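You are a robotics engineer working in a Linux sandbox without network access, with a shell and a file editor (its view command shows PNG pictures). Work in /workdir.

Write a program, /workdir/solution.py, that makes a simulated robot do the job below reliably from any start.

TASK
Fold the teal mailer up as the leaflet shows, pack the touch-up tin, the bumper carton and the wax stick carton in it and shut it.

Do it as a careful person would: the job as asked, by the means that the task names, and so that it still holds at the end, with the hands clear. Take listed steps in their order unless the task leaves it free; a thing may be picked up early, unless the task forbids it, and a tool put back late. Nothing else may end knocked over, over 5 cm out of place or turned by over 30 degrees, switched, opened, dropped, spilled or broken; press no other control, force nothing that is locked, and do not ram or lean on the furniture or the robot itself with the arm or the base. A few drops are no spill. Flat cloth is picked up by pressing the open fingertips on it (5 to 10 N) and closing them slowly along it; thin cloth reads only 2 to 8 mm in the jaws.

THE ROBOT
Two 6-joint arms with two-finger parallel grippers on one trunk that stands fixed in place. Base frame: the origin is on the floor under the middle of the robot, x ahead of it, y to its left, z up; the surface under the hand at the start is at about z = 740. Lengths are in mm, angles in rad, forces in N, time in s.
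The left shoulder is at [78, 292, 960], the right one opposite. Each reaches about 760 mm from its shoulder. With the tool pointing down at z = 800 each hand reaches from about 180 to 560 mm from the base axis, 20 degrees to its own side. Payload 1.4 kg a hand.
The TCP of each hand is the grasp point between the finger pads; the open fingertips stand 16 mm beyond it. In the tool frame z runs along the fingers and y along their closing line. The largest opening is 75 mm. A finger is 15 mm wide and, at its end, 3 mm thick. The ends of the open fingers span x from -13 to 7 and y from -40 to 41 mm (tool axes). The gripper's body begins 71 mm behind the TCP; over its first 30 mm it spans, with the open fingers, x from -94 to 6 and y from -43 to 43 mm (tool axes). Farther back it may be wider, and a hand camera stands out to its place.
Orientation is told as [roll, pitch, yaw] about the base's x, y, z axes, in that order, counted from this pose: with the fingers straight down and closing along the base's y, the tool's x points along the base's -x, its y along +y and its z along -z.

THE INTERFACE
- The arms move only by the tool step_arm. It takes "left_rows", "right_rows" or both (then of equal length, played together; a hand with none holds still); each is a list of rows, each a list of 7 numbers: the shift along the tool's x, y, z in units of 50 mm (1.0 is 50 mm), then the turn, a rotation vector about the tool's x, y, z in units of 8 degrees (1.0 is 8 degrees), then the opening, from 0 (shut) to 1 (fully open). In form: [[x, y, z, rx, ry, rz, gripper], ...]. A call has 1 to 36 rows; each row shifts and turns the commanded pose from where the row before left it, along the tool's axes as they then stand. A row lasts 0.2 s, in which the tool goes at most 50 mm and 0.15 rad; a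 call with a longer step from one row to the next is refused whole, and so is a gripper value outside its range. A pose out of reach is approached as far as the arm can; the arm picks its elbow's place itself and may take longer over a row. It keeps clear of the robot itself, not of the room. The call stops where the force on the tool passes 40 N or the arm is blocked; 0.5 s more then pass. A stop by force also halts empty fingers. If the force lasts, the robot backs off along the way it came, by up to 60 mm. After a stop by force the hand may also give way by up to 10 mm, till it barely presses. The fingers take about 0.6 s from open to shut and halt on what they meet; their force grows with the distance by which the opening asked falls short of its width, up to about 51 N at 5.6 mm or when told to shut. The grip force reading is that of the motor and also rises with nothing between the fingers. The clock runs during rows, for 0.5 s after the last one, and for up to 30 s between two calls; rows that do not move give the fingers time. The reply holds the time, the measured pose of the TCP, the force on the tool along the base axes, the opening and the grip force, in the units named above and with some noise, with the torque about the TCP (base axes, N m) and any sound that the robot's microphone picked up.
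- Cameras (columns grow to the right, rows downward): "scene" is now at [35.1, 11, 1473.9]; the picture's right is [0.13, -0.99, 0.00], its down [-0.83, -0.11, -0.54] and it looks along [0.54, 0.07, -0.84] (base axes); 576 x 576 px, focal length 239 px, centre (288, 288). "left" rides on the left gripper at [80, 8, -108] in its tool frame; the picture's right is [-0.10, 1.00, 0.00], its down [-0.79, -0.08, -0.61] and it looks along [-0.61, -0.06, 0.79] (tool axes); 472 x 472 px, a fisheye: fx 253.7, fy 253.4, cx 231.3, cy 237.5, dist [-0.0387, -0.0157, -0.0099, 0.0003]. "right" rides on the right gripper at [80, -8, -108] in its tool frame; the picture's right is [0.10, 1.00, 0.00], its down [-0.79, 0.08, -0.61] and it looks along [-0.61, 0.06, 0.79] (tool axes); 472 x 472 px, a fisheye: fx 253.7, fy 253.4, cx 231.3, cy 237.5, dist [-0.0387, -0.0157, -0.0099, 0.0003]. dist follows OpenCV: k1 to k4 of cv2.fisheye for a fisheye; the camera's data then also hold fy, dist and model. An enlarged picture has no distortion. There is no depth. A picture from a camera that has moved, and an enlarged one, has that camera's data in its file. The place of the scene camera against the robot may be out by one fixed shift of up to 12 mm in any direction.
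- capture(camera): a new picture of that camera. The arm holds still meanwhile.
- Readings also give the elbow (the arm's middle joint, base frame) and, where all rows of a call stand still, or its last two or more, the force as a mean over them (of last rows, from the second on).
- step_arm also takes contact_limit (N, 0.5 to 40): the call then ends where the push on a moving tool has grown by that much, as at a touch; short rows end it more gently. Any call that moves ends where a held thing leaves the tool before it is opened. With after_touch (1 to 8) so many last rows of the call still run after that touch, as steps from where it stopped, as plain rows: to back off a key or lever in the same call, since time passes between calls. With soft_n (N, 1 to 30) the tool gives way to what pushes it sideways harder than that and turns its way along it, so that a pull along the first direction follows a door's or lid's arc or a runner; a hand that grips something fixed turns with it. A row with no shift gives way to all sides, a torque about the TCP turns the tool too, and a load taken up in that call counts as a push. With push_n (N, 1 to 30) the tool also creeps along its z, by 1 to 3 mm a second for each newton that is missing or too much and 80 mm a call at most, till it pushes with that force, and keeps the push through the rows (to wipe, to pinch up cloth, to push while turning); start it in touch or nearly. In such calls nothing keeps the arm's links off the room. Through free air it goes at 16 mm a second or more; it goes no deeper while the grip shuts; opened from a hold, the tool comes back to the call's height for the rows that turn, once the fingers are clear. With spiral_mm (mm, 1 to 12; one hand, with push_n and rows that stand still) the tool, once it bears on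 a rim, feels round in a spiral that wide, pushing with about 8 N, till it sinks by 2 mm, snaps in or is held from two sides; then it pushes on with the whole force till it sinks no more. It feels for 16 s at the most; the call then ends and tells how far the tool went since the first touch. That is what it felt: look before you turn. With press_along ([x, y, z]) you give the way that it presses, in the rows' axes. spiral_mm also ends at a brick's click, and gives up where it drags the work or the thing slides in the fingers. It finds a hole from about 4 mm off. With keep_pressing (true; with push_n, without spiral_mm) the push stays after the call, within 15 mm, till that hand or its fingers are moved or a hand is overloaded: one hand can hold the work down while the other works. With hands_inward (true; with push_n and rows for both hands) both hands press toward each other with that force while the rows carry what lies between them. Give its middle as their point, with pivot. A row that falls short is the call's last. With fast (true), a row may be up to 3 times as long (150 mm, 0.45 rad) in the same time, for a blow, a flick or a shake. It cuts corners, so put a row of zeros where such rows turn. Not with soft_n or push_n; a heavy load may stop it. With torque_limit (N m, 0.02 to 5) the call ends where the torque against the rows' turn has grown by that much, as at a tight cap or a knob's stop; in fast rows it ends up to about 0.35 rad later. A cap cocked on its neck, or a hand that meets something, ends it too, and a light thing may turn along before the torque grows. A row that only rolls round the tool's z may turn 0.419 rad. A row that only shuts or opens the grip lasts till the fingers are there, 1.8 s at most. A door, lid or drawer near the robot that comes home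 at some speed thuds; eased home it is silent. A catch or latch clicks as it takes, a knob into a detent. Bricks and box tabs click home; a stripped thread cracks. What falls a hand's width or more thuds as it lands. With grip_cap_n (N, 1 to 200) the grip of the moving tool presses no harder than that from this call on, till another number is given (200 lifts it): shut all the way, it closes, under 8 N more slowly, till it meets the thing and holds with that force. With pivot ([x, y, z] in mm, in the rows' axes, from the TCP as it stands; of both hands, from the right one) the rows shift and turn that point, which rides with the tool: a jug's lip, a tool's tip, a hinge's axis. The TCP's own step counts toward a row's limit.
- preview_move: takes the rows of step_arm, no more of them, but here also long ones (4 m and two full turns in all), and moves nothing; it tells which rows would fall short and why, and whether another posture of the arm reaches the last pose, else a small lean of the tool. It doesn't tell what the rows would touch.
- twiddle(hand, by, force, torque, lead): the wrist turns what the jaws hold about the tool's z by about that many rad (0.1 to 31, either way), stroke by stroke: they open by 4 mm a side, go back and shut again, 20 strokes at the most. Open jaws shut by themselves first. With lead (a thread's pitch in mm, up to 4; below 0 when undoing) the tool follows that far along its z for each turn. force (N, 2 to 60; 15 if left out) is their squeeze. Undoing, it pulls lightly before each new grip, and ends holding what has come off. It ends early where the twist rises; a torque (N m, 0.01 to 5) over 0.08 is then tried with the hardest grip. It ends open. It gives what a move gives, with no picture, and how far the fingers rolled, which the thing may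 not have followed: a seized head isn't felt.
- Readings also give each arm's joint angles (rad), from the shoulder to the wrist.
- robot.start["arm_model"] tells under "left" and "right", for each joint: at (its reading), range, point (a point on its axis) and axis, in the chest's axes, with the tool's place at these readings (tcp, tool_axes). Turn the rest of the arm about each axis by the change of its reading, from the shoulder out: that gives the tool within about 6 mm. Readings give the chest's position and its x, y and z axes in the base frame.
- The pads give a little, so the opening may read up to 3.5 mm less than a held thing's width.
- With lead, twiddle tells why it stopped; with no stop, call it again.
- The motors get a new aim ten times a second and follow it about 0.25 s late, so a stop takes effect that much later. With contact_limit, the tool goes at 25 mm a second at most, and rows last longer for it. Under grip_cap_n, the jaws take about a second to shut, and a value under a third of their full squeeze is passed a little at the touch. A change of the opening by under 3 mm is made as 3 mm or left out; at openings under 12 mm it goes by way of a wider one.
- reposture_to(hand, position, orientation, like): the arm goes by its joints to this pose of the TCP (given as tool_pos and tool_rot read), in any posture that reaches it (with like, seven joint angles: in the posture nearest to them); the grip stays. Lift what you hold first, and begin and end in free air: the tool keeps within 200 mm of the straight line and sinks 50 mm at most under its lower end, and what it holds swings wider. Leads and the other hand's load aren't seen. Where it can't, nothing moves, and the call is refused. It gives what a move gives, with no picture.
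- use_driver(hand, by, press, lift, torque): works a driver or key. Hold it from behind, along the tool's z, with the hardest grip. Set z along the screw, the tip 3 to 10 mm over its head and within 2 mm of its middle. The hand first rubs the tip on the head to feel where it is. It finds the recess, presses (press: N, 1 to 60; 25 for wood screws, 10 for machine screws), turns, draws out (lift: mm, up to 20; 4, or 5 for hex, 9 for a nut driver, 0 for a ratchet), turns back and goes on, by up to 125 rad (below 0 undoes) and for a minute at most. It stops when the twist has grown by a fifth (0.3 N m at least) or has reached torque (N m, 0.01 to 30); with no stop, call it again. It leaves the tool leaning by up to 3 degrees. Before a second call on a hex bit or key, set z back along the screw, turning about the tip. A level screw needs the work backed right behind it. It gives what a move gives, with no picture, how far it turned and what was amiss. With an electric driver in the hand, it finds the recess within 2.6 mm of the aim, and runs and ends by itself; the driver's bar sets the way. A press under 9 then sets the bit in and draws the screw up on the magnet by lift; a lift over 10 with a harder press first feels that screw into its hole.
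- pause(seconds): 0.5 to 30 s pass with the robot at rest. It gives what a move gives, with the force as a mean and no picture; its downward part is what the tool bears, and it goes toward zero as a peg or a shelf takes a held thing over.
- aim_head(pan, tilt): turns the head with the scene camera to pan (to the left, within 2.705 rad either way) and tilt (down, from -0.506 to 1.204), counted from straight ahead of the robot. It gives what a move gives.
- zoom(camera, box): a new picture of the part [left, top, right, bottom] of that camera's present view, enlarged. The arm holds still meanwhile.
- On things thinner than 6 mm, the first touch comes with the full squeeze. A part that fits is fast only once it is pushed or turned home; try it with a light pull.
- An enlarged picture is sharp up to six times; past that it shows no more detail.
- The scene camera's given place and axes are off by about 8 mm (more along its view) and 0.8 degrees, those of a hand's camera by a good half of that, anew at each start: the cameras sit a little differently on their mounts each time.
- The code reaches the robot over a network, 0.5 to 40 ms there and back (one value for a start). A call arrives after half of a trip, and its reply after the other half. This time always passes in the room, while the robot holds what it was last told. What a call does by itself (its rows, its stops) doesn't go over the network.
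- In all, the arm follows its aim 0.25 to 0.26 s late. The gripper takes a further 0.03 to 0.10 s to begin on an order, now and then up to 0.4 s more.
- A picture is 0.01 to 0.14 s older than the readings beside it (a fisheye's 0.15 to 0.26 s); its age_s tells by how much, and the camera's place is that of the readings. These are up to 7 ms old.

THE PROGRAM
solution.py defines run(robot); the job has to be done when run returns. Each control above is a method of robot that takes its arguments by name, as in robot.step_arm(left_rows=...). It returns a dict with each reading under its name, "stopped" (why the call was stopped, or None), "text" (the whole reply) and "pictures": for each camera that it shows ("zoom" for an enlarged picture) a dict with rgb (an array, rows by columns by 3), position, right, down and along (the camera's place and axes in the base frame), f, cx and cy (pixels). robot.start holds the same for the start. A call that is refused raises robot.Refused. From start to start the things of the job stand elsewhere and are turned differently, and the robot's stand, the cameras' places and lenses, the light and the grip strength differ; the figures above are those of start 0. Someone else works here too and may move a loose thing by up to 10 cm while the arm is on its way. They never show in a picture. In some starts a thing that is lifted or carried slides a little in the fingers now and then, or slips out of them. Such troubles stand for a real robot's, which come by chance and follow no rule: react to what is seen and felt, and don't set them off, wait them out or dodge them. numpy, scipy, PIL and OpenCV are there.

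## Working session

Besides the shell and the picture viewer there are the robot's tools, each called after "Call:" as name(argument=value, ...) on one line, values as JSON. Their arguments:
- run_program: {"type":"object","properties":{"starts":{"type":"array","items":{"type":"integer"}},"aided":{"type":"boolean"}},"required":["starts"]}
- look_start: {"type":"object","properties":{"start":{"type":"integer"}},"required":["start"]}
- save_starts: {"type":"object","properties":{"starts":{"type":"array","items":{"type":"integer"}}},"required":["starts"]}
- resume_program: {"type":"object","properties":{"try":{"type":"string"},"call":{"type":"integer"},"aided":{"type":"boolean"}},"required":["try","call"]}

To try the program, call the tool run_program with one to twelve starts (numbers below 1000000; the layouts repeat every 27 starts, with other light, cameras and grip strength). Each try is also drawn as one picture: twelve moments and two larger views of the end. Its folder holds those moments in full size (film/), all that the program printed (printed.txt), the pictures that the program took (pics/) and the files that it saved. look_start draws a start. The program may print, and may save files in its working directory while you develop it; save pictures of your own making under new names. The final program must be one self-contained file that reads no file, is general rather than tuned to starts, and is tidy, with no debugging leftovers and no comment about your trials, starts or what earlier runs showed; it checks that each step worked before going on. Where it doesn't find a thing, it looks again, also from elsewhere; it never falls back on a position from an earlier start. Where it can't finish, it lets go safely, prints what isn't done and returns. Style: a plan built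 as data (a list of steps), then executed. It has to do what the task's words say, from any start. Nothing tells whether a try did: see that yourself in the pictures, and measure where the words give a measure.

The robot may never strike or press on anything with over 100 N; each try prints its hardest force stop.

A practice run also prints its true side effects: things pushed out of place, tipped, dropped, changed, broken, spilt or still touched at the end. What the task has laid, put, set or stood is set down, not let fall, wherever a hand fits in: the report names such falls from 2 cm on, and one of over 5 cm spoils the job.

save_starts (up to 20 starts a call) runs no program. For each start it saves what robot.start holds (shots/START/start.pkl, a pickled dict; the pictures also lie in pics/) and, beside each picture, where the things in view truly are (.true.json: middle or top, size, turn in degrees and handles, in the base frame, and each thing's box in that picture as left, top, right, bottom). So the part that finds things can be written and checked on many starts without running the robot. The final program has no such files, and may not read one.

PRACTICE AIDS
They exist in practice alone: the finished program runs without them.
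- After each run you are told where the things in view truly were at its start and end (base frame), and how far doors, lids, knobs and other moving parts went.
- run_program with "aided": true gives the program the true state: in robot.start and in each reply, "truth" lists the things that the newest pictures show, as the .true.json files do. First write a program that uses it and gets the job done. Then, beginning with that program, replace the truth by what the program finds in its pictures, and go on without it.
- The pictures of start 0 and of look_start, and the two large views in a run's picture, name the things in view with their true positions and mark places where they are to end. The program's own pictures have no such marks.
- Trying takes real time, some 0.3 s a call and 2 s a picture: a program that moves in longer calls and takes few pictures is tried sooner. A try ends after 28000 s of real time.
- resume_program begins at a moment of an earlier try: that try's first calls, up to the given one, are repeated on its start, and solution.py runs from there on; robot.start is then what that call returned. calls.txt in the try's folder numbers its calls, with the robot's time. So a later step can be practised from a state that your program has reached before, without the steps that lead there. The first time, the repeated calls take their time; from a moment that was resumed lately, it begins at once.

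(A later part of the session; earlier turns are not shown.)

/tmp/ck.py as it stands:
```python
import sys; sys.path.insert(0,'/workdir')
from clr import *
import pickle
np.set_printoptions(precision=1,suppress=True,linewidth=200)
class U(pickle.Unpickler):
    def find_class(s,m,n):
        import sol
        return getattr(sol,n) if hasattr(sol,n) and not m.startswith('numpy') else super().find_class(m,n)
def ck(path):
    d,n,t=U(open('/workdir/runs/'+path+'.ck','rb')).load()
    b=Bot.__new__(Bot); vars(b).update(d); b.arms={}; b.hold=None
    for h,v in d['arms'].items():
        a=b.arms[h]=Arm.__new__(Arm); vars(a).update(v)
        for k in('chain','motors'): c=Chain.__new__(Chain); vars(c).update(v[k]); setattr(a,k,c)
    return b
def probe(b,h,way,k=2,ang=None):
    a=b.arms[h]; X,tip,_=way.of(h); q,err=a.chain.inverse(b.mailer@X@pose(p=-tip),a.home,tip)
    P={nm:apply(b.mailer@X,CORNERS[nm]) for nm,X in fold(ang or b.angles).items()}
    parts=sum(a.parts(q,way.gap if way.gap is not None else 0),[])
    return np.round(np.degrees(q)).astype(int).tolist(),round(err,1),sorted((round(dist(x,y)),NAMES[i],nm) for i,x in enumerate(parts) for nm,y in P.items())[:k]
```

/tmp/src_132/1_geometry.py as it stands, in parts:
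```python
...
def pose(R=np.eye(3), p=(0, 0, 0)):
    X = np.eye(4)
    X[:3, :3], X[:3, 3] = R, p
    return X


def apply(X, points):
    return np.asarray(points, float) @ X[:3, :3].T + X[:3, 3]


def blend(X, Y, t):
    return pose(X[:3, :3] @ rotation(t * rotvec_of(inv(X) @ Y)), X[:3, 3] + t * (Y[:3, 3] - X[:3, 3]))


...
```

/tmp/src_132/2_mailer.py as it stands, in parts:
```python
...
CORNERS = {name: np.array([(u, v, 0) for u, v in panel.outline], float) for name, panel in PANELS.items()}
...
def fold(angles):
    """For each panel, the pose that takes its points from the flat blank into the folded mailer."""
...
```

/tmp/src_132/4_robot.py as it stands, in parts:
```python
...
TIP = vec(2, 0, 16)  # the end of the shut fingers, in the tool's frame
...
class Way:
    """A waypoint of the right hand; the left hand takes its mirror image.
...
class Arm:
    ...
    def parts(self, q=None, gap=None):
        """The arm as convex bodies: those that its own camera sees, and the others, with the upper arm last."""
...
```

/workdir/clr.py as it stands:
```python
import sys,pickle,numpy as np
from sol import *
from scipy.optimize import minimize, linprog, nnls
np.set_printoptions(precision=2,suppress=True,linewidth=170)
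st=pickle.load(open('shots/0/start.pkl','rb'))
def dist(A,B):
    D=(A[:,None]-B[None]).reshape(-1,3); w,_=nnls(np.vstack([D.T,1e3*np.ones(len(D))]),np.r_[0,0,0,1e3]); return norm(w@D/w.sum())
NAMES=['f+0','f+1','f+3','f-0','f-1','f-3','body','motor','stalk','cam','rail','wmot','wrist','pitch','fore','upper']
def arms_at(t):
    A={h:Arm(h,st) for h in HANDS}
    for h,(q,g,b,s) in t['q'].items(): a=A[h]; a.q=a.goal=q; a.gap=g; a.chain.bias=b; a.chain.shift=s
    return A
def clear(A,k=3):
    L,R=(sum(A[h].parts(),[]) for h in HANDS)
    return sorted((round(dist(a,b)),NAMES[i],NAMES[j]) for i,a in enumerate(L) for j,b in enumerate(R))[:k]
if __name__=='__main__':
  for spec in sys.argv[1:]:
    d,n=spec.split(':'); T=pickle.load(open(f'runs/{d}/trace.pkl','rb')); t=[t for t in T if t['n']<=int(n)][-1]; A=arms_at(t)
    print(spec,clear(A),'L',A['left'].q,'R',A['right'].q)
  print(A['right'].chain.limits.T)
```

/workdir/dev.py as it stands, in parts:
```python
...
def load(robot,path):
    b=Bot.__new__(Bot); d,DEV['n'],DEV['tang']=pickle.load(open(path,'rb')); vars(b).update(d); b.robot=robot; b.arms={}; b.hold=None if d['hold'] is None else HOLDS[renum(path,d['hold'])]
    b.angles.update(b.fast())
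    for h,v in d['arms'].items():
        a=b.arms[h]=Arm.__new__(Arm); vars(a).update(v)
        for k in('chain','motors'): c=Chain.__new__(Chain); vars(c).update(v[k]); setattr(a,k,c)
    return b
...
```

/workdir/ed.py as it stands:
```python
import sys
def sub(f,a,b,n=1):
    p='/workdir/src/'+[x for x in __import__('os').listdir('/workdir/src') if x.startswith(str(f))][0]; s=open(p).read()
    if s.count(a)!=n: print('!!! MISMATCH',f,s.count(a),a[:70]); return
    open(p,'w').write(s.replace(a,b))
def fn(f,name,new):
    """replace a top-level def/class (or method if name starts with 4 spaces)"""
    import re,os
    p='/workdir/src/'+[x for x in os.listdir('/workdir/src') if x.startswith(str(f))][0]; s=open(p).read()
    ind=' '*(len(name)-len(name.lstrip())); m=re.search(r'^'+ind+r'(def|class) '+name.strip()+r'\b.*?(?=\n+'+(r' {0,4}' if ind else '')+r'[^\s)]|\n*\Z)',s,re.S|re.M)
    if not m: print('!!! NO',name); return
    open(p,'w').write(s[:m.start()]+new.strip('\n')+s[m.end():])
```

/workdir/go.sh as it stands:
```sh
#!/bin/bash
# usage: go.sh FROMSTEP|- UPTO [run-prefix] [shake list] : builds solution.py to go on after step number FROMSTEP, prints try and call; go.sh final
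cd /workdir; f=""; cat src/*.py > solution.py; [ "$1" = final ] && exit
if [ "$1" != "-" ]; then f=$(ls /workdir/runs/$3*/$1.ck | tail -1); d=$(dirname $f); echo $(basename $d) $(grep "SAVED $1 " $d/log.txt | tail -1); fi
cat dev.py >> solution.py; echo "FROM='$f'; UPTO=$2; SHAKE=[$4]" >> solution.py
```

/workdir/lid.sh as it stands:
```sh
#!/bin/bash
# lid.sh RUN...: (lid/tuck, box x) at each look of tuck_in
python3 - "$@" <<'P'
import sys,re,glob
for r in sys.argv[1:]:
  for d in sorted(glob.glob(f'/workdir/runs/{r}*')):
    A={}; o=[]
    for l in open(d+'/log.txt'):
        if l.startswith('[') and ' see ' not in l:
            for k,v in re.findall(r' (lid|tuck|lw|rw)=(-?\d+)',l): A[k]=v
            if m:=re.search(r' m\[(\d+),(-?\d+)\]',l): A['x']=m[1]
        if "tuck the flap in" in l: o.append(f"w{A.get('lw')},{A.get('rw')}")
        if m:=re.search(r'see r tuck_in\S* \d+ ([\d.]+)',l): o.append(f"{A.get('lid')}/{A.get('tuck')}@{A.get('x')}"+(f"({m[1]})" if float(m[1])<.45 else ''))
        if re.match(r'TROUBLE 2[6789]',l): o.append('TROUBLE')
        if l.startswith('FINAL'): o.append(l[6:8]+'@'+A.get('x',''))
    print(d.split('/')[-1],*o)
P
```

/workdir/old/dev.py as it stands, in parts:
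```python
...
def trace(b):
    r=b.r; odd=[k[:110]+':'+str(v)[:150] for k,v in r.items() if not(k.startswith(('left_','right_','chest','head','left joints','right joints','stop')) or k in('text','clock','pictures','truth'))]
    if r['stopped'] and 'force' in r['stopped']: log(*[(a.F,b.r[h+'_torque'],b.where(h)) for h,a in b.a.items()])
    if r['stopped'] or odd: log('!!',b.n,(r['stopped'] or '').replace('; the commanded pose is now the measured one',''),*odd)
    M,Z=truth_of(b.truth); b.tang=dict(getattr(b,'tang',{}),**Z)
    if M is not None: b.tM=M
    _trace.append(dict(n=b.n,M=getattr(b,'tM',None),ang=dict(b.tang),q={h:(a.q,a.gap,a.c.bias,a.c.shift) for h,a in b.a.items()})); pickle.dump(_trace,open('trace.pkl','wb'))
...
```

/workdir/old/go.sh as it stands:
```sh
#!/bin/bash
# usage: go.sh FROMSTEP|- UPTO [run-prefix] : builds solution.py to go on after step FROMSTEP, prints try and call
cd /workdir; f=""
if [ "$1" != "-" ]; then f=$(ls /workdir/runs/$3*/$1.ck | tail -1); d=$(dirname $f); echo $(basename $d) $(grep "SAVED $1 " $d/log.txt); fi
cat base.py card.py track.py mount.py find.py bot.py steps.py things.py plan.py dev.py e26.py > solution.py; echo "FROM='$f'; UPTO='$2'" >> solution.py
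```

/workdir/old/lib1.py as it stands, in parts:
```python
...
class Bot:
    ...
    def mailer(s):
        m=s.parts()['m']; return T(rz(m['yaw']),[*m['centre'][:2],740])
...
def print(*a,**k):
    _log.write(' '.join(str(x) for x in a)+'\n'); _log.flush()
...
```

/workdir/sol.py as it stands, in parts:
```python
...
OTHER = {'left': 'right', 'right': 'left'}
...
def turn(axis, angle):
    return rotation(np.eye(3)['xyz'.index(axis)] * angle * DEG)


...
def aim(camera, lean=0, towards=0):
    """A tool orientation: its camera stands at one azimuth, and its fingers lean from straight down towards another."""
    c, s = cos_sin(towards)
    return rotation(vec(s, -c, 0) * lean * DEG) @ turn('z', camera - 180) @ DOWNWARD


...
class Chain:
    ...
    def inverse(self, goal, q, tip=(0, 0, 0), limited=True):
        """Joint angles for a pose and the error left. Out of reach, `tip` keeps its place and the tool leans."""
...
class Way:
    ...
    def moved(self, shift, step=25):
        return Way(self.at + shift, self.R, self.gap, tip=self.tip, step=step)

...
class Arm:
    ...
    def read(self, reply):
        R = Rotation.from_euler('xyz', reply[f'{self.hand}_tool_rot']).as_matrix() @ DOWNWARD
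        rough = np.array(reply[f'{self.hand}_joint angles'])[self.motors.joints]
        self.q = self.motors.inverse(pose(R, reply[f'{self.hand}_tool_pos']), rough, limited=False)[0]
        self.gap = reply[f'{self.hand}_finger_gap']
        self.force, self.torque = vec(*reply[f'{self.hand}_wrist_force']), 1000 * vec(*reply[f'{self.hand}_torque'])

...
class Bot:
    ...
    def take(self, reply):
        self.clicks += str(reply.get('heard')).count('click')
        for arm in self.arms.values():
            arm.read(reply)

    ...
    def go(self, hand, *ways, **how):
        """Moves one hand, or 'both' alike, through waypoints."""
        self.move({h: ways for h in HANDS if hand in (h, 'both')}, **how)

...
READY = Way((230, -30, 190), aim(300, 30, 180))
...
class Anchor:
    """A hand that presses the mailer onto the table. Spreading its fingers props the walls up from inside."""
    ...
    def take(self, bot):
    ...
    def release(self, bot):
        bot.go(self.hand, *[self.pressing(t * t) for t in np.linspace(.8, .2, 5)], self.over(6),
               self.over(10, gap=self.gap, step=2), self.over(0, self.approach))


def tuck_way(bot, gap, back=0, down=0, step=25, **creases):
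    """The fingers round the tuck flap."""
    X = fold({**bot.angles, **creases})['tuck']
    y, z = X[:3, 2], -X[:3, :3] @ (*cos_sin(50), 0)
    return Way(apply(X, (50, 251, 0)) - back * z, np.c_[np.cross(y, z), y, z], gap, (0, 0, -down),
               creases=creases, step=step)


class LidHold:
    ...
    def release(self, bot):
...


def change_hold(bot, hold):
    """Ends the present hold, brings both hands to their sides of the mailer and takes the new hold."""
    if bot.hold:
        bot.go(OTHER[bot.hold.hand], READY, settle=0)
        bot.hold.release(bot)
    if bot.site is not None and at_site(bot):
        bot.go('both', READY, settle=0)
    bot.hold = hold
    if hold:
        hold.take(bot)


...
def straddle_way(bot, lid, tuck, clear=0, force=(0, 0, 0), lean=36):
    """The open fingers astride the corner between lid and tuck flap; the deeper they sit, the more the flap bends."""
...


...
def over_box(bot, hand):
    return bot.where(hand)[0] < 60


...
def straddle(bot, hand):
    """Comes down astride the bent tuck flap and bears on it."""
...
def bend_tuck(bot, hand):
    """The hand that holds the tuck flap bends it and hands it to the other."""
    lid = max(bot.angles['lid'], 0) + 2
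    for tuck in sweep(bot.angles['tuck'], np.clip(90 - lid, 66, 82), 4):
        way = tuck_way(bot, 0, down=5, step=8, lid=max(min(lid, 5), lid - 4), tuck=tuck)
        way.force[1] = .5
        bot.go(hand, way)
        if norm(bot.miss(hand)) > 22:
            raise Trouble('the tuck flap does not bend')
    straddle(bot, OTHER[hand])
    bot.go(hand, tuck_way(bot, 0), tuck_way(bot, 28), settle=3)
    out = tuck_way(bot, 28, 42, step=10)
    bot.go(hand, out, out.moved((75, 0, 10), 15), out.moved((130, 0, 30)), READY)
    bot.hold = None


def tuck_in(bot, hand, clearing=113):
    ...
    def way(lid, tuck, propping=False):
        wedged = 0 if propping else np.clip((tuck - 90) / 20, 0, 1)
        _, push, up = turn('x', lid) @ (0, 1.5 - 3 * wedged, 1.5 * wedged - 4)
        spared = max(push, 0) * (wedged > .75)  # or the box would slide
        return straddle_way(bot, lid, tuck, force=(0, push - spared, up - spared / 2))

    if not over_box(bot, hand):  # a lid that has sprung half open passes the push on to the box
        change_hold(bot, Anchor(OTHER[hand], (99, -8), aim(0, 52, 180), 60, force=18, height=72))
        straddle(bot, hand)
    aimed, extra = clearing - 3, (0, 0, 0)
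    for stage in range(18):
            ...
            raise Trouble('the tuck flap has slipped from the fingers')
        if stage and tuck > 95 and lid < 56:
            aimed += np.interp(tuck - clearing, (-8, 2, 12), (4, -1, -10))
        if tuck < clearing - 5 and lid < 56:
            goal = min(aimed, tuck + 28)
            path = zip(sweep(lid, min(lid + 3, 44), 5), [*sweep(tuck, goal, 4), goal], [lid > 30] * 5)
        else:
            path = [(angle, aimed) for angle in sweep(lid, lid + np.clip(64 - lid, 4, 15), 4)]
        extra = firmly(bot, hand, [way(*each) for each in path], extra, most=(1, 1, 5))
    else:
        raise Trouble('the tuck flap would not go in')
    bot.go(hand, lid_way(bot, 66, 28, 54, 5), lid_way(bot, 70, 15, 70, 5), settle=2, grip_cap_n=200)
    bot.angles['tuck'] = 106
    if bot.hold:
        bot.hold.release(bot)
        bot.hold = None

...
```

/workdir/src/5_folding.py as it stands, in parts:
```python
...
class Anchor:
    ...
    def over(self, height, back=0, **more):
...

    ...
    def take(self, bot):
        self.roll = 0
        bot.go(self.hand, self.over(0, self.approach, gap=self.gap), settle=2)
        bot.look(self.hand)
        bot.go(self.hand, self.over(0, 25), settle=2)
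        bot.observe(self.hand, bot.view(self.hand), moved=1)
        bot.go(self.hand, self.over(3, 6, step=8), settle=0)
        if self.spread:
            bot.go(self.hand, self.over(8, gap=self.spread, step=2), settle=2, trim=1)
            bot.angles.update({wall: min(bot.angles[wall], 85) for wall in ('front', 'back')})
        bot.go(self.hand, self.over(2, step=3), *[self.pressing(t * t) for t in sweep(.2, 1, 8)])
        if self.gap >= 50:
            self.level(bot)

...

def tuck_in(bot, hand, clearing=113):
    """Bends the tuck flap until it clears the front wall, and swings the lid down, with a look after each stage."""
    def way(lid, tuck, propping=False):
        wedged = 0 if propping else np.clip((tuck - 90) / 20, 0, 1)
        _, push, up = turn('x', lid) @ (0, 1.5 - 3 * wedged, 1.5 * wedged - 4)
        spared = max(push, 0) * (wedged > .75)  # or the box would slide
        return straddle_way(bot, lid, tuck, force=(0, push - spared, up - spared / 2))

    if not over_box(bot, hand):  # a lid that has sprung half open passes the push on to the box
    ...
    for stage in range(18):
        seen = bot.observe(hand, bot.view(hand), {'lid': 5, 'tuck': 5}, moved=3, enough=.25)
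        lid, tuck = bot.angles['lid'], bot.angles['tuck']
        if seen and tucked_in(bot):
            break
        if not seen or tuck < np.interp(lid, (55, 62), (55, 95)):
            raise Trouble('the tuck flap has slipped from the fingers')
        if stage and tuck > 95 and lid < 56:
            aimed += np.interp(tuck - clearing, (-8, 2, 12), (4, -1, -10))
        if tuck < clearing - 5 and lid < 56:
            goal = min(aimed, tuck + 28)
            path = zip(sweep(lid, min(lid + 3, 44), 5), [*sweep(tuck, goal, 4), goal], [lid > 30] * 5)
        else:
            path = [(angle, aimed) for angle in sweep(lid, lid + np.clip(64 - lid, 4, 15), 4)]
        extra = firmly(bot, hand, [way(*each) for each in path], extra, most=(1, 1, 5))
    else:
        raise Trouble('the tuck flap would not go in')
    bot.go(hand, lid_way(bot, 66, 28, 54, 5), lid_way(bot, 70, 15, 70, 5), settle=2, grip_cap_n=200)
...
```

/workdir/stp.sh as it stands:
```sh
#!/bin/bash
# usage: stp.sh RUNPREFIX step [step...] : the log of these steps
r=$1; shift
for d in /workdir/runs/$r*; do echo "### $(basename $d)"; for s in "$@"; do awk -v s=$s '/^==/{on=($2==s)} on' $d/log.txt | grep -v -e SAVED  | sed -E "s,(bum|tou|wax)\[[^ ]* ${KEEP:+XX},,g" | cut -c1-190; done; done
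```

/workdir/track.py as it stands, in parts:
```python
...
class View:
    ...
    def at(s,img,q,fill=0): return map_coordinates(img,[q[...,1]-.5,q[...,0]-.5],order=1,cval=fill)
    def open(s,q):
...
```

```bash
cd /workdir && cat src/*.py > sol.py && python3 - <<'E'
exec(open('/tmp/ck.py').read())
T=pickle.load(open('runs/132_start90/trace.pkl','rb'))
for t in T:
    if t['n'] in range(574,578): print(t['n'],np.degrees(t['q']['left'][0]),np.degrees(t['q']['left'][2]))
b=ck('132_start90/25'); a=b.arms['left']
t=[t for t in T if t['n']==575][0]
a.goal=a.q=t['q']['left'][0]; a.chain.bias=t['q']['left'][2]; a.chain.shift=t['q']['left'][3]; a.opening=28; b.angles.update(lid=3,tuck=80)
def send(cmds,**k):
    q=a.q
    for i,(X,g) in enumerate(cmds['left']):
        q,e=a.motors.inverse(X,q,limited=False); print(i+1,np.degrees(q),round(e,1),X[:3,3])
b.send=send
out=tuck_way(b,28,42,step=10)
b.go('left', out, out.moved((75, 0, 10), 15), out.moved((130, 0, 30)), READY)
E
```

```text
574 [ 43.5  21.4 156.3 -86.5  94.4 -84.6] [-1.2  0.4 -0.1  6.1 -1.2  1.4]
575 [ 43.   20.9 156.3 -86.5  93.8 -85.3] [-1.2  0.4 -0.1  6.1 -1.2  1.4]
576 [ 33.2  -4.9 174.6 -79.8 103.  -85.8] [-1.2  0.4 -0.1  6.1 -1.2  1.4]
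577 [ 33.3  -4.6 174.6 -79.9 102.7 -85.8] [-1.2  0.4 -0.1  6.1 -1.2  1.4]
1 [ 43.6  18.7 159.9 -78.2  94.7 -84.5] 0.0 [390.5  64.1 919.3]
2 [ 43.8  16.8 161.5 -79.6  94.9 -85.2] 0.0 [386.3  67.5 930.3]
3 [ 43.9  14.9 163.  -81.1  95.1 -85.5] 0.0 [381.8  71.1 940.9]
4 [ 44.1  13.  164.5 -82.5  95.3 -85.9] 0.0 [377.1  74.9 951.2]
5 [ 44.3  11.  166.1 -83.9  95.5 -86.3] 0.0 [372.2  79.  961.4]
6 [ 40.9   9.2 167.9 -83.9  91.4 -86.6] 0.0 [373.5  91.9 962.8]
7 [ 38.2   7.4 169.7 -83.9  88.7 -87. ] 0.0 [373.3 104.4 964.2]
8 [ 35.3   5.7 171.4 -83.9  85.9 -87.5] 0.0 [373.1 116.9 965.6]
9 [ 32.6   4.2 172.8 -83.9  83.5 -87.8] 0.0 [373.2 129.1 967. ]
10 [ 36.4   3.9 172.8 -83.9  94.1 -85.3] 0.0 [373.4 138.2 966.6]
11 [ 38.8   3.8 172.8 -83.9 102.4 -84.7] 0.0 [372.9 148.8 967.3]
12 [ 30.  -13.2 172.8 -62.4  89.7 -87. ] 0.0 [375.8 167.4 975.5]
13 [ 18.  -22.5 172.8 -51.1  72.2 -90.5] 0.0 [376.1 187.9 981.8]
14 [  5.4 -24.5 172.8 -48.6  54.5 -94.6] 0.0 [375.2 208.6 986.8]
15 [  8.2 -29.5 168.5 -38.4  60.  -89.3] 0.0 [382.1 207.9 999.6]
16 [  9.9 -32.8 165.6 -29.5  63.4 -85.5] 0.0 [381.5 208.1 999.6]
17 [ 11.3 -34.5 162.5 -21.7  66.4 -81.5] 0.0 [381.1 208.3 999.2]
18 [ 12.5 -35.  159.1 -14.9  68.9 -77.5] 0.0 [380.8 208.6 998.6]
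19 [ 13.3 -33.4 155.6  -8.6  70.9 -73.6] 0.0 [381.3 208.7 991.6]
20 [ 13.9 -32.3 151.9  -2.9  72.4 -69.6] 0.0 [381.3 209.  990.3]
21 [ 14.2 -30.6 148.1   2.4  73.4 -65.8] 0.0 [381.3 209.4 988.8]
22 [ 14.2 -28.4 144.3   7.5  74.  -62.1] 0.0 [381.5 209.9 987. ]
23 [ 13.  -26.  140.5  12.4  74.2 -58.5] 0.0 [383.1 215.9 985. ]
24 [ 12.5 -23.2 136.6  17.1  73.  -55.1] 0.0 [382.5 213.8 982.9]
25 [ 11.9 -20.3 132.8  21.6  71.8 -51.9] 0.0 [382.  212.5 980.7]
26 [ 11.1 -17.2 129.   26.   71.1 -48.9] 0.0 [382.2 213.6 978.1]
27 [ 10.2 -14.  125.3  30.3  70.3 -46.1] 0.0 [382.3 214.9 975.3]
28 [  9.2 -10.7 121.6  34.5  69.2 -43.4] 0.0 [382.3 216.3 972.4]
29 [  8.2  -7.3 117.9  38.6  68.1 -40.9] 0.0 [382.2 217.8 969.4]
30 [  7.1  -3.9 114.4  42.6  66.8 -38.6] 0.0 [381.9 219.4 966.1]
31 [  5.9  -0.4 111.   46.5  65.5 -36.4] 0.0 [381.5 221.1 962.8]
32 [  4.7   3.1 107.7  50.3  64.2 -34.3] 0.0 [381.  222.9 959.3]
33 [  3.5   6.6 104.5  54.   62.8 -32.4] 0.0 [380.3 224.8 955.8]
34 [  2.3  10.1 101.5  57.7  61.4 -30.6] 0.0 [379.3 226.7 952.1]
35 [  1.1  13.5  98.6  61.3  60.  -28.9] 0.0 [378.  228.7 948.4]
36 [  1.1  13.5  98.6  61.3  60.  -28.9] 0.0 [378.  228.7 948.4]
```

```bash
cd /workdir && cat clr.py | head -30; python3 - <<'E'
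exec(open('/tmp/ck.py').read())
T=pickle.load(open('runs/132_start90/trace.pkl','rb'))
b=ck('132_start90/25'); a=b.arms['left']; r=b.arms['right']
t=[t for t in T if t['n']==575][0]
for h,x in b.arms.items(): x.goal=x.q=t['q'][h][0]; x.gap=x.opening=t['q'][h][1]; x.chain.bias=t['q'][h][2]; x.chain.shift=t['q'][h][3]
b.angles.update(lid=3,tuck=80); q0=a.q
RP=sum(r.parts(),[]); P={nm:apply(b.mailer@X,CORNERS[nm]) for nm,X in fold(b.angles).items() if nm in('lid','tuck','left wing','left outer','front')}
def send(cmds,**k):
    q=q0; Q=[]; d=[]; e=[]
    for i,(X,g) in enumerate(cmds['left']):
        q,_=a.motors.inverse(X,q,limited=False); Q.append(np.degrees(q))
        if i<22 and i>=4:
            L=sum(a.parts(q,28),[]); d.append(round(min(dist(x,y) for x in L for y in RP))); e.append(round(min(dist(x,y) for x in L for y in P.values())))
    Q=np.array(Q); print('q3max',Q[:,2].max().round(),'q4min',Q[:,3].min().round(),'jump',np.abs(np.diff(Q,axis=0)).max().round(),'hands',d,'card',e)
b.send=send
out=tuck_way(b,28,42,step=10)
def tw(shift,t,step=25): return Way(out.at+shift,blend(pose(out.R),pose(READY.R),t)[:3,:3],28,step=step)
for t1,t2 in ((0,0),(0,.3),(.1,.3),(.2,.4),(.15,.5)):
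    a.goal=q0; a.tip=TIP; print(t1,t2,end=' '); b.go('left', out, tw((75,0,10),t1,15), tw((130,0,30),t2), READY)
a.goal=q0; print('direct',end=' '); b.go('left', out, tw((50,0,10),0,15), READY)
a.goal=q0; print('direct',end=' '); b.go('left', out, tw((50,0,10),0,15), READY.moved((0,20,40)), READY)
E
```

```text
import sys,pickle,numpy as np
from sol import *
from scipy.optimize import minimize, linprog, nnls
np.set_printoptions(precision=2,suppress=True,linewidth=170)
st=pickle.load(open('shots/0/start.pkl','rb'))
def dist(A,B):
    D=(A[:,None]-B[None]).reshape(-1,3); w,_=nnls(np.vstack([D.T,1e3*np.ones(len(D))]),np.r_[0,0,0,1e3]); return norm(w@D/w.sum())
NAMES=['f+0','f+1','f+3','f-0','f-1','f-3','body','motor','stalk','cam','rail','wmot','wrist','pitch','fore','upper']
def arms_at(t):
    A={h:Arm(h,st) for h in HANDS}
    for h,(q,g,b,s) in t['q'].items(): a=A[h]; a.q=a.goal=q; a.gap=g; a.chain.bias=b; a.chain.shift=s
    return A
def clear(A,k=3):
    L,R=(sum(A[h].parts(),[]) for h in HANDS)
    return sorted((round(dist(a,b)),NAMES[i],NAMES[j]) for i,a in enumerate(L) for j,b in enumerate(R))[:k]
if __name__=='__main__':
  for spec in sys.argv[1:]:
    d,n=spec.split(':'); T=pickle.load(open(f'runs/{d}/trace.pkl','rb')); t=[t for t in T if t['n']<=int(n)][-1]; A=arms_at(t)
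    print(spec,clear(A),'L',A['left'].q,'R',A['right'].q)
  print(A['right'].chain.limits.T)
0 0 q3max 173.0 q4min -84.0 jump 22.0 hands [73, 86, 98, 110, 123, 131, 130, 142, 164, 191, 180, 177, 174, 171, 168, 167, 165, 163] card [12, 14, 21, 31, 42, 51, 62, 81, 100, 119, 119, 120, 121, 122, 122, 122, 123, 124]
0 0.3 q3max 173.0 q4min -84.0 jump 16.0 hands [73, 86, 98, 110, 123, 131, 130, 122, 126, 132, 141, 150, 160, 158, 155, 152, 149, 147] card [12, 14, 21, 31, 42, 51, 62, 64, 74, 84, 95, 105, 116, 120, 121, 118, 119, 120]
0.1 0.3 q3max 172.0 q4min -84.0 jump 13.0 hands [73, 86, 99, 112, 124, 132, 139, 133, 138, 145, 152, 160, 158, 155, 152, 149, 147, 146] card [12, 13, 21, 32, 43, 54, 66, 70, 81, 93, 104, 116, 120, 121, 118, 119, 120, 121]
0.2 0.4 q3max 167.0 q4min -84.0 jump 10.0 hands [73, 87, 100, 107, 104, 109, 116, 123, 130, 137, 144, 149, 146, 144, 143, 143, 143, 144] card [12, 12, 21, 27, 33, 46, 58, 69, 81, 92, 104, 113, 115, 116, 118, 119, 120, 122]
0.15 0.5 q3max 169.0 q4min -84.0 jump 11.0 hands [73, 86, 99, 112, 120, 120, 123, 123, 125, 129, 132, 133, 135, 136, 138, 138, 139, 140] card [12, 12, 21, 32, 43, 50, 58, 65, 72, 79, 86, 92, 99, 106, 113, 114, 116, 118]
direct q3max 173.0 q4min -84.0 jump 13.0 hands [73, 86, 98, 110, 123, 121, 117, 115, 114, 115, 115, 116, 117, 119, 119, 120, 120, 121] card [12, 15, 21, 31, 41, 39, 44, 51, 58, 63, 64, 69, 73, 78, 83, 87, 92, 97]
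direct q3max 173.0 q4min -84.0 jump 14.0 hands [73, 86, 98, 110, 123, 119, 115, 113, 113, 113, 113, 113, 114, 114, 115, 115, 116, 119] card [12, 15, 21, 31, 41, 39, 44, 54, 59, 62, 65, 68, 73, 78, 83, 88, 93, 99]
```

```bash
cd /workdir && python3 - <<'E'
exec(open('/tmp/ck.py').read())
for run,n in (('132_start90',575),('132_start86',552)):
  T=pickle.load(open(f'runs/{run}/trace.pkl','rb'))
  b=ck(run+'/25'); a=b.arms['left']; r=b.arms['right']
  t=[t for t in T if t['n']==n][0]
  for h,x in b.arms.items(): x.goal=x.q=t['q'][h][0]; x.gap=x.opening=t['q'][h][1]; x.chain.bias=t['q'][h][2]; x.chain.shift=t['q'][h][3]
  b.angles.update(lid=3,tuck=80); q0=a.q
  RP=sum(r.parts(),[]); P={nm:apply(b.mailer@X,CORNERS[nm]) for nm,X in fold(b.angles).items() if nm in('lid','tuck','left wing','left outer','front')}
  def send(cmds,**k):
    q=q0; Q=[]; d=[]; e=[]
    for i,(X,g) in enumerate(cmds['left']):
        q,_=a.motors.inverse(X,q,limited=False); Q.append(np.degrees(q))
        if i<20 and i>=4:
            L=sum(a.parts(q,28),[]); d.append(round(min(dist(x,y) for x in L for y in RP))); e.append(round(min(dist(x,y) for x in L for y in P.values())))
    Q=np.array(Q); print('q3max',Q[:,2].max().round(),'q4min',Q[:,3].min().round(),'jump',np.abs(np.diff(Q,axis=0)).max().round(),'hands',d,'card',e)
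  b.send=send
  out=tuck_way(b,28,42,step=10)
  for s in ((20,0,15),(25,5,20),(30,10,20)):
    a.goal=q0; a.opening=28; print(s,end=' '); b.go('left', out, out.moved(s,10), READY.moved((0,20,40)))
E
```

```text
(20, 0, 15) q3max 169.0 q4min -84.0 jump 13.0 hands [73, 80, 87, 94, 93, 98, 96, 95, 95, 97, 99, 99, 101, 102, 103, 105] card [12, 11, 9, 13, 13, 24, 31, 37, 40, 47, 53, 57, 63, 70, 76, 82]
(25, 5, 20) q3max 169.0 q4min -84.0 jump 13.0 hands [73, 80, 86, 92, 99, 98, 98, 97, 97, 97, 99, 101, 101, 102, 103, 104] card [12, 11, 8, 10, 16, 19, 26, 36, 42, 44, 51, 57, 60, 66, 72, 79]
(30, 10, 20) q3max 169.0 q4min -84.0 jump 13.0 hands [73, 81, 88, 96, 104, 101, 98, 97, 98, 99, 101, 103, 102, 103, 104, 105] card [12, 11, 9, 13, 20, 23, 29, 39, 46, 49, 54, 60, 62, 68, 74, 80]
(20, 0, 15) q3max 165.0 q4min -84.0 jump 12.0 hands [79, 86, 93, 93, 100, 98, 97, 97, 98, 100, 99, 101, 103, 104, 106, 109] card [10, 8, 12, 13, 24, 31, 38, 41, 47, 54, 57, 63, 70, 76, 82, 89]
(25, 5, 20) q3max 165.0 q4min -84.0 jump 12.0 hands [79, 85, 91, 97, 95, 98, 98, 98, 99, 100, 102, 101, 102, 104, 105, 107] card [10, 7, 10, 16, 20, 27, 36, 43, 49, 51, 58, 60, 66, 72, 78, 85]
(30, 10, 20) q3max 164.0 q4min -84.0 jump 12.0 hands [80, 87, 95, 102, 98, 99, 98, 99, 100, 101, 103, 103, 104, 105, 106, 108] card [10, 7, 13, 20, 23, 29, 40, 46, 52, 54, 60, 62, 68, 74, 80, 86]
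```

```bash
cd /workdir && cat > /tmp/e.py <<'E'
from ed import *
sub(5,"""    bot.go(hand, out, out.moved((75, 0, 10), 15), out.moved((130, 0, 30)), READY)
""","""    bot.go(hand, out, Way(out.at + (80, 0, 12), blend(pose(out.R), pose(READY.R), .22)[:3, :3], step=12), READY)
""")
sub(5,"""        _, push, up = turn('x', lid) @ (0, 1.5 - 3 * wedged, 1.5 * wedged - 4)
        spared = max(push, 0) * (wedged > .75)  # or the box would slide
        return straddle_way(bot, lid, tuck, force=(0, push - spared, up - spared / 2))

    if not over_box(bot, hand):  # a lid that has sprung half open passes the push on to the box
        change_hold(bot, Anchor(OTHER[hand], (99, -8), aim(0, 52, 180), 60, force=18, height=72))
        straddle(bot, hand)
""","""        return straddle_way(bot, lid, tuck, force=turn('x', lid) @ (0, 1.5 - 3 * wedged, 1.5 * wedged - 4))

    bot.hold = Anchor(OTHER[hand], (99, -8), aim(0, 52, 180), 60, force=18, height=72)  # on top of the side wall
    bot.hold.take(bot)
    if not over_box(bot, hand):
        straddle(bot, hand)
""")
sub(5,"most=(1, 1, 5))","most=(1, 3, 4))")
sub(5,"""    if bot.hold:
        bot.hold.release(bot)
        bot.hold = None


def press_home""","""    bot.hold.release(bot)
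    bot.hold = None


def press_home""")
E
PYTHONPATH=/workdir python3 /tmp/e.py; cat src/*.py > sol.py; python3 - <<'E'
exec(open('/tmp/ck.py').read())
for run,n in (('132_start90',575),('132_start86',552)):
  T=pickle.load(open(f'runs/{run}/trace.pkl','rb'))
  b=ck(run+'/25'); a=b.arms['left']; r=b.arms['right']
  t=[t for t in T if t['n']==n][0]
  for h,x in b.arms.items(): x.goal=x.q=t['q'][h][0]; x.gap=x.opening=t['q'][h][1]; x.chain.bias=t['q'][h][2]; x.chain.shift=t['q'][h][3]
  b.angles.update(lid=3,tuck=80); q0=a.q
  RP=sum(r.parts(),[]); P={nm:apply(b.mailer@X,CORNERS[nm]) for nm,X in fold(b.angles).items() if nm in('lid','tuck','left wing','left outer','front')}
  def send(cmds,**k):
    q=q0; Q=[]; d=[]; e=[]
    for i,(X,g) in enumerate(cmds['left']):
        q,_=a.motors.inverse(X,q,limited=False); Q.append(np.degrees(q))
        if i<20 and i>=4:
            L=sum(a.parts(q,28),[]); d.append(round(min(dist(x,y) for x in L for y in RP))); e.append(round(min(dist(x,y) for x in L for y in P.values())))
    Q=np.array(Q); print('q3max',Q[:,2].max().round(),'q4min',Q[:,3].min().round(),'jump',np.abs(np.diff(Q,axis=0)).max().round(),'hands',d,'card',e)
  b.send=send
  out=tuck_way(b,28,42,step=10)
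  b.go('left', out, Way(out.at + (80, 0, 12), blend(pose(out.R), pose(READY.R), .22)[:3, :3], step=12), READY)
E
./go.sh 25 99 132_start86
```

```text
q3max 167.0 q4min -84.0 jump 9.0 hands [73, 85, 97, 104, 102, 106, 112, 119, 120, 121, 121, 123, 123, 123, 123, 123] card [12, 12, 19, 22, 29, 40, 52, 63, 69, 72, 76, 80, 84, 88, 92, 96]
q3max 164.0 q4min -84.0 jump 9.0 hands [84, 96, 107, 104, 107, 113, 119, 121, 122, 122, 122, 123, 123, 123, 123, 124] card [13, 20, 27, 30, 41, 52, 63, 72, 74, 76, 80, 84, 88, 92, 96, 100]
132_start86 SAVED 25 540
```

Call:
resume_program(try="132_start86", call=540, aided=true)

```text
start 86: the program ran to its end; ended at 1096 s after 122 calls; force stops 0; side effects: none; picture: runs/136_start86/film.png
truly, at the start (base frame, mm): teal mailer middle [317.0, 143.0, 741.0], turned -59.0 degrees; touch-up tin middle [342.0, 491.0, 751.0], turned 169.0 degrees; teal mailer inside top [320.0, 145.0, 743.0], turned -59.0 degrees; bumper carton middle [548.0, 14.0, 750.0], turned 15.0 degrees; wax stick carton middle [410.0, -204.0, 749.0], turned -118.0 degrees; teal mailer right front ear middle [304.0, -11.0, 741.0], turned to -0.0 degrees (shut 90.0, open 0.0); teal mailer left lid wing middle [412.0, 336.0, 741.0], turned to 0.0 degrees (shut 90.0, open 0.0); teal mailer left back ear middle [330.0, 296.0, 741.0], turned to 0.0 degrees (shut 90.0, open 0.0); teal mailer front wall middle [239.0, 96.0, 741.0], turned to 0.0 degrees (shut 90.0, open 0.0); teal mailer right outer wall middle [387.0, 24.0, 741.0], turned to -0.0 degrees (shut 90.0, open 0.0); teal mailer right wall top middle [406.0, -8.0, 741.0], turned to 0.0 degrees (shut 90.0, open 0.0); teal mailer left wall top middle [227.0, 294.0, 741.0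], turned to 0.0 degrees (shut 90.0, open 0.0); teal mailer left outer wall middle [246.0, 261.0, 741.0], turned to -0.0 degrees (shut 90.0, open 0.0); teal mailer left inner wall middle [208.0, 326.0, 741.0], turned to 0.0 degrees (shut 90.0, open 0.0); teal mailer right inner wall middle [426.0, -40.0, 741.0], turned to 0.0 degrees (shut 90.0, open 0.0); teal mailer lid middle [472.0, 235.0, 741.0], turned to -0.0 degrees (shut 90.0, open 0.0)
truly, at the end (base frame, mm): teal mailer middle [354.0, 7.0, 741.0], turned -94.0 degrees; teal mailer left wall top middle [360.0, 107.0, 811.0], turned to 80.5 degrees (shut 90.0, open 0.0); teal mailer left outer wall middle [361.0, 110.0, 776.0], turned to 89.7 degrees (shut 90.0, open 0.0); teal mailer right wall top middle [347.0, -93.0, 811.0], turned to 80.6 degrees (shut 90.0, open 0.0); teal mailer left inner wall middle [360.0, 103.0, 778.0], turned to 98.8 degrees (shut 90.0, open 0.0); teal mailer left lid wing middle [362.0, 97.0, 783.0], turned to 92.9 degrees (shut 90.0, open 0.0); teal mailer right outer wall middle [347.0, -97.0, 776.0], turned to 89.7 degrees (shut 90.0, open 0.0); teal mailer right inner wall middle [347.0, -90.0, 778.0], turned to 98.8 degrees (shut 90.0, open 0.0); teal mailer right lid wing middle [349.0, -83.0, 783.0], turned to 94.6 degrees (shut 90.0, open 0.0)
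truly, parts that move: teal mailer right front ear turns from 90 (shut) to 0 (open) degrees: -0 at the start, -77.9 to 160.4 on the way, 89.5 at the end; teal mailer left lid wing turns from 90 (shut) to 0 (open) degrees: 0 at the start, 0 to 166.8 on the way, 92.9 at the end; teal mailer left back ear turns from 90 (shut) to 0 (open) degrees: 0 at the start, -78.8 to 154.8 on the way, 89.5 at the end; teal mailer front wall turns from 90 (shut) to 0 (open) degrees: 0 at the start, 0 to 162.6 on the way, 89.4 at the end; teal mailer right outer wall turns from 90 (shut) to 0 (open) degrees: -0 at the start, -0.3 to 90.5 on the way, 89.7 at the end; teal mailer right wall top turns from 90 (shut) to 0 (open) degrees: 0 at the start, -0.6 to 99.2 on the way, 80.6 at the end; teal mailer left wall top turns from 90 (shut) to 0 (open) degrees: 0 at the start, -0.9 to 99.2 on the way, 80.5 at the end; teal mailer left outer wall turns from 90 (shut) to 0 (open) degrees: -0 at the start, -3.4 to 90.4 on the way, 89.7 at the end
```

```bash
cd /workdir && ./lid.sh 136; ./stp.sh 136 28 29 | cut -c1-150
```

```text
136_start86 w94,95 4/83@403 10/109@403 10/120@403 18/121@403 18/126@387(0.37) 17/126@387(0.31) 26/126@384 27/121@368(0.42) 23/124@372 25/116@361 31/113@353 42/109@353(0.42) 39/112@356 37/116@356 51/113@359(0.33) 67/105@362 ok@354
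### 136_start86
== 28 tuck the flap in
[554] take:2 | l [170,-13,121] e[0,-5,-7] g60
[555] see l take:3 201 0.78  [-0.2 -0.2  0.6]
[556] take:4  | l [118,-13,81] e[-1,-5,-7] g60
[557] see l take:5 182 0.73  [ 0.7 -0.3 -0.3]
[558] take:6  | l [105,-13,74] e[2,-5,-5] g60
[559] take:10 | l [105,-14,68] e[6,-6,-6] g60 off-17
[560] level:8  | l [114,-15,59] e[15,-7,-15] g60 off3
[561] see r tuck_in:12 117 0.89  [-0.7 -1.9 -0.9] lid:4/4 back:89/90 tuck:82/84
[562] tuck_in:25 tuck=94 | r [-2,5,178] e[-2,3,-1] g57 off0
[563] tuck_in:25 lid=7 tuck=96 | r [-2,0,173] e[-2,-1,1] g54 off9
[564] tuck_in:25 back=90 lid=9 tuck=100 | r [-2,-4,168] e[-2,-6,2] g51 off17
[565] tuck_in:25 tuck=104 | r [-2,-5,164] e[-2,-8,4] g48 off26
[566] tuck_in:25 lid=10 tuck=109 | r [-1,-3,160] e[-1,-6,1] g48 off10
[567] see r tuck_in:12 103 0.74  [1.2 0.8 1.3] lid:9/10 back:89/91 tuck:106/109
[568] tuck_in:25 lid=9 tuck=115 | r [0,1,158] e[0,3,0] g48 off12
[569] tuck_in:25 tuck=118 | r [0,2,156] e[0,4,0] g48 off2
[570] tuck_in:25  | r [0,-1,154] e[0,1,-1] g48 off-1
[571] tuck_in:25 lid=10 tuck=119 | r [1,-2,152] e[1,0,0] g48 off-2
[572] tuck_in:25 tuck=120 | r [1,-3,150] e[1,0,-2] g48 off-1
[573] see r tuck_in:12 107 0.75  [1.5 2.3 0.9] lid:9/9 back:89/91 tuck:118/120
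[574] tuck_in:25  | r [3,-4,149] e[3,3,-4] g48 off15
[575] tuck_in:25 lid=13 | r [2,-8,146] e[2,4,-3] g48 off10
[576] tuck_in:25 lid=15 tuck=121 | r [2,-12,143] e[2,5,-1] g48 off17
[577] tuck_in:25 lid=18 | r [2,-16,139] e[2,6,0] g48 off12
[578] see r tuck_in:12 146 0.78  [ 1.2  0.1 -2.1] lid:19/18 back:89/91 tuck:119/121
[579] tuck_in:25 lid=14 m[393,-2]-91 | r [1,-20,140] e[1,1,-4] g49 off-2
[580] tuck_in:25 lid=16 m[387,0]-90 tuck=122 | r [-2,-30,138] e[-2,-3,-1] g49 off-3
[581] tuck_in:25 tuck=125 | r [-3,-30,134] e[-3,1,1] g49 off-3
[582] tuck_in:25 lid=18 tuck=126 | r [-3,-32,130] e[-3,3,2] g49 off-1
[583] see r tuck_in:12 49 0.37  [ 3.3  0.9 -0.5] lid:27/18 back:89/91 tuck:104/126
[584] tuck_in:25 lid=13 | r [2,-24,135] e[2,4,-2] g49 off4
[585] tuck_in:25 lid=14 | r [0,-26,134] e[0,1,-1] g49 off6
[586] tuck_in:25 lid=16 | r [0,-28,133] e[0,0,-1] g49 off3
[587] tuck_in:25  | r [0,-28,133] e[0,-1,0] g49 off4
[588] tuck_in:25 lid=17 | r [0,-29,131] e[0,-1,0] g49 off4
[589] see r tuck_in:12 49 0.31  [-0.2  4.1 -0.6] lid:25/17 back:89/91 tuck:111/126
[590] tuck_in:25 m[384,0]-91 | r [-1,-27,131] e[-1,-1,-1] g48 off-2
[591] tuck_in:25 lid=20 | r [-1,-30,128] e[-1,0,1] g48 off-6
[592] tuck_in:25 lid=23 | r [-1,-33,123] e[-1,1,2] g48 off-2
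[593] tuck_in:25 lid=26 | r [0,-35,118] e[0,1,3] g48 off-5
[594] see r tuck_in:12 123 0.79  [ 0.6 12.6 -0.2] lid:27/26 back:89/91 tuck:125/127
[595] tuck_in:25 lid=20 m[384,0]-91t3 tuck=119 | r [2,-29,132] e[2,5,-3] g53 off-3
[596] tuck_in:25 lid=25 m[372,-2]-90t1 | r [3,-41,125] e[3,-3,-3] g52 off-5
[597] tuck_in:25 tuck=121 | r [2,-40,122] e[2,2,0] g52 off0
[598] tuck_in:25 lid=27 m[368,3]-90 | r [-2,-44,119] e[-2,1,3] g52 off-1
[599] see r tuck_in:12 63 0.42  [ 2.2 -0.1 -0.3] lid:35/27 back:89/91 tuck:104/122
[600] tuck_in:25 lid=19 m[372,7]-90 tuck=124 | r [-3,-29,128] e[-3,8,4] g52 off-5
[601] tuck_in:25 lid=22 | r [-3,-34,125] e[-3,4,1] g52 off-5
[602] tuck_in:25  | r [-3,-34,124] e[-3,4,2] g52 off-7
[603] tuck_in:25 lid=23 m[372,6]-90 | r [-2,-35,123] e[-2,4,2] g52 off-5
[604] tuck_in:25  | r [-2,-35,123] e[-2,4,3] g52 off-2
[605] see r tuck_in:12 143 0.87  [ 2.1 11.7 -0.1] lid:24/23 back:89/91 tuck:122/123
[606] tuck_in:25 m[365,0]-93 tuck=114 | r [7,-34,132] e[7,-2,-10] g52 off-8
[607] tuck_in:25 lid=25 m[365,0]-93t1 tuck=113 | r [5,-41,131] e[5,-5,-6] g52 off-7
[608] tuck_in:25 lid=23 m[361,6]-92 tuck=115 | r [0,-39,131] e[0,1,0] g52 off-5
[609] tuck_in:25 lid=25 tuck=116 | r [-1,-41,126] e[-1,3,3] g52 off-5
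[610] see r tuck_in:12 141 0.9  [ 2.6 10.3  0.6] lid:27/25 back:89/91 tuck:113/116
[611] tuck_in:25 lid=21 m[357,10]-92t1 tuck=113 | r [-2,-32,137] e[-2,4,-1] g53 off10
[612] tuck_in:25 lid=25 m[353,10]-92 tuck=112 | r [-3,-40,132] e[-3,-1,0] g52 off8
[613] tuck_in:25 lid=28 | r [-3,-43,127] e[-3,0,2] g52 off7
[614] tuck_in:25 lid=31 tuck=113 | r [-2,-46,121] e[-2,1,3] g52 off3
[615] see r tuck_in:12 129 0.85  [3.6 7.9 0.4] lid:33/31 back:89/91 tuck:109/113
[616] tuck_in:25 lid=30 tuck=110 | r [2,-37,125] e[2,3,-1] g53 off9
[617] tuck_in:25 lid=35 tuck=109 | r [1,-43,120] e[1,1,0] g53 off9
[618] tuck_in:25 lid=38 | r [1,-46,114] e[1,1,1] g53 off4
[619] tuck_in:25 lid=42 | r [1,-49,106] e[1,1,0] g52 off7
[620] see r tuck_in:12 91 0.42  [ 0.1 -2.5 -0.6] lid:47/42 back:89/91 tuck:107/109
[621] tuck_in:25 lid=41 m[357,12]-93 tuck=112 | r [-2,-41,108] e[-2,3,2] g50 off-4
[622] tuck_in:25  | r [-2,-41,109] e[-2,3,1] g50 off3
[623] tuck_in:25  | r [-2,-41,110] e[-2,4,1] g50 off-1
[624] tuck_in:25 | r [-1,-41,110] e[-1,4,0] g50 off1
[625] tuck_in:25 lid=39 m[356,11]-93 | r [-1,-41,112] e[-1,4,0] g50 off1
[626] see r tuck_in:12 105 0.76  [ 1.  -1.7  0.7] lid:41/39 back:89/91 tuck:108/112
[627] tuck_in:25 lid=37 tuck=115 | r [1,-39,113] e[1,2,-1] g50 off-1
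[628] tuck_in:25  | r [0,-40,113] e[0,1,-1] g50 off-2
[629] tuck_in:25  | r [0,-40,112] e[0,2,0] g50 off3
[630] tuck_in:25  | r [0,-40,112] e[0,2,0] g50 off-2
[631] tuck_in:25 tuck=116 | r [0,-40,111] e[0,3,1] g50 off0
[632] see r tuck_in:12 95 0.77  [ 1.1  0.7 -0.2] lid:40/38 back:89/91 tuck:111/116
[633] tuck_in:25 lid=42 tuck=112 | r [1,-46,108] e[1,-3,-3] g50 off2
[634] tuck_in:25 lid=49 tuck=109 | r [2,-51,98] e[2,-6,-6] g50 off3
[635] tuck_in:25 lid=51 tuck=111 | r [2,-50,95] e[2,-3,-2] g50 off2
[636] tuck_in:25 m[359,12]-93 tuck=113 | r [-1,-46,94] e[-1,2,3] g50 off0
[637] see r tuck_in:12 91 0.33  [ 0.9 -0.2  1. ] lid:53/50 back:89/91 tuck:111/113
[638] tuck_in:25 lid=52 m[360,13]-94 | r [0,-44,92] e[0,3,4] g50 off-1
[639] tuck_in:25 lid=57 tuck=111 | r [-1,-48,85] e[-1,0,2] g50 off-1
[640] tuck_in:25 lid=63 m[361,13]-93 tuck=108 | r [-1,-49,79] e[-1,0,1] g50 off-2
[641] tuck_in:25 lid=67 m[362,13]-93 tuck=105 | r [-1,-50,74] e[-1,-1,1] g50 off-2
[642] see r tuck_in:12 172 0.6  [ 0.2 -2.9  1. ] lid:67/67 back:89/91 tuck:105/105
[643] tuck_in:28 lw=93 lid=78 m[357,11]-94 tuck=100 | r [2,-15,88] e[2,-8,-9] g70 off-2
[644] release:1 lid=82 m[353,6]-94 tuck=97 | l [173,-9,123] e[3,0,-5] g60
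== 29 press the lid shut
[645] press_home:7 lid=86 tuck=94 | r [6,-19,79] e[6,-10,-11] g70
[646] press_home:7 lid=91 tuck=88 | r [4,-21,72] e[4,-10,-8] g70
[647] press_home:7  | r [4,-20,72] e[4,-8,-1] g70
[648] press_home:7 | r [5,-20,72] e[5,-8,1] g70
[650] press_home:9 m[354,7]-94 | r [-1,-11,133] e[-1,0,0] g70
[652] look_at_lid:2  | r [174,-47,150] e[-1,-2,0] g49
rescan
[654] see r look_at_lid:6 240 0.61  [-6.5  6.3  0.9] lw:96/93 lid:88/92 back:89/91 tuck:88/88
[655] withdraw:6  | l [191,374,124] e[1,1,-1] g75
[656] withdraw:8  | l [276,376,190] e[1,-1,-4] g75
[657] withdraw:6  | r [151,309,151] e[-3,-3,0] g75
[658] withdraw:8  | r [228,293,228] e[-2,-1,-1] g75
[659] let_go:16  | l [429,208,208] e[-1,-2,-2] g75
[661] let_go:16  | r [431,209,211] e[1,-1,1] g75
FINAL ok lid~88 lt=80 lw=93 lid=92 rt=81 rw=95 tuck=88
```

```bash
cd /workdir && cat > /tmp/e.py <<'E'
from ed import *
import re
old=open('/tmp/src_132/5_folding.py').read()
fn(5,'tuck_in',old[old.index('def tuck_in'):old.index('\n\ndef press_home')])
sub(5,"aimed += np.interp(tuck - clearing, (-8, 2, 12), (4, -1, -10))","aimed = max(aimed + np.interp(tuck - clearing, (-8, 0, 6), (3, 0, -3)), clearing - 5)")
sub(5,"if tuck < clearing - 5 and lid < 56:","if tuck < np.interp(lid, (25, 40), (100, clearing - 5)) and lid < 56:")
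sub(5,"Anchor(OTHER[hand], (99, -8)","Anchor(OTHER[hand], (97, -8)")
sub(5,"        bot.go(self.hand, self.over(3, 6, step=8), settle=0)\n","        bot.go(self.hand, self.over(3, 6, step=8), settle=0, trim=2 * (self.at[2] > 0))\n")
E
PYTHONPATH=/workdir python3 /tmp/e.py; ./go.sh 25 99 132_start86
```

```text
132_start86 SAVED 25 540
```

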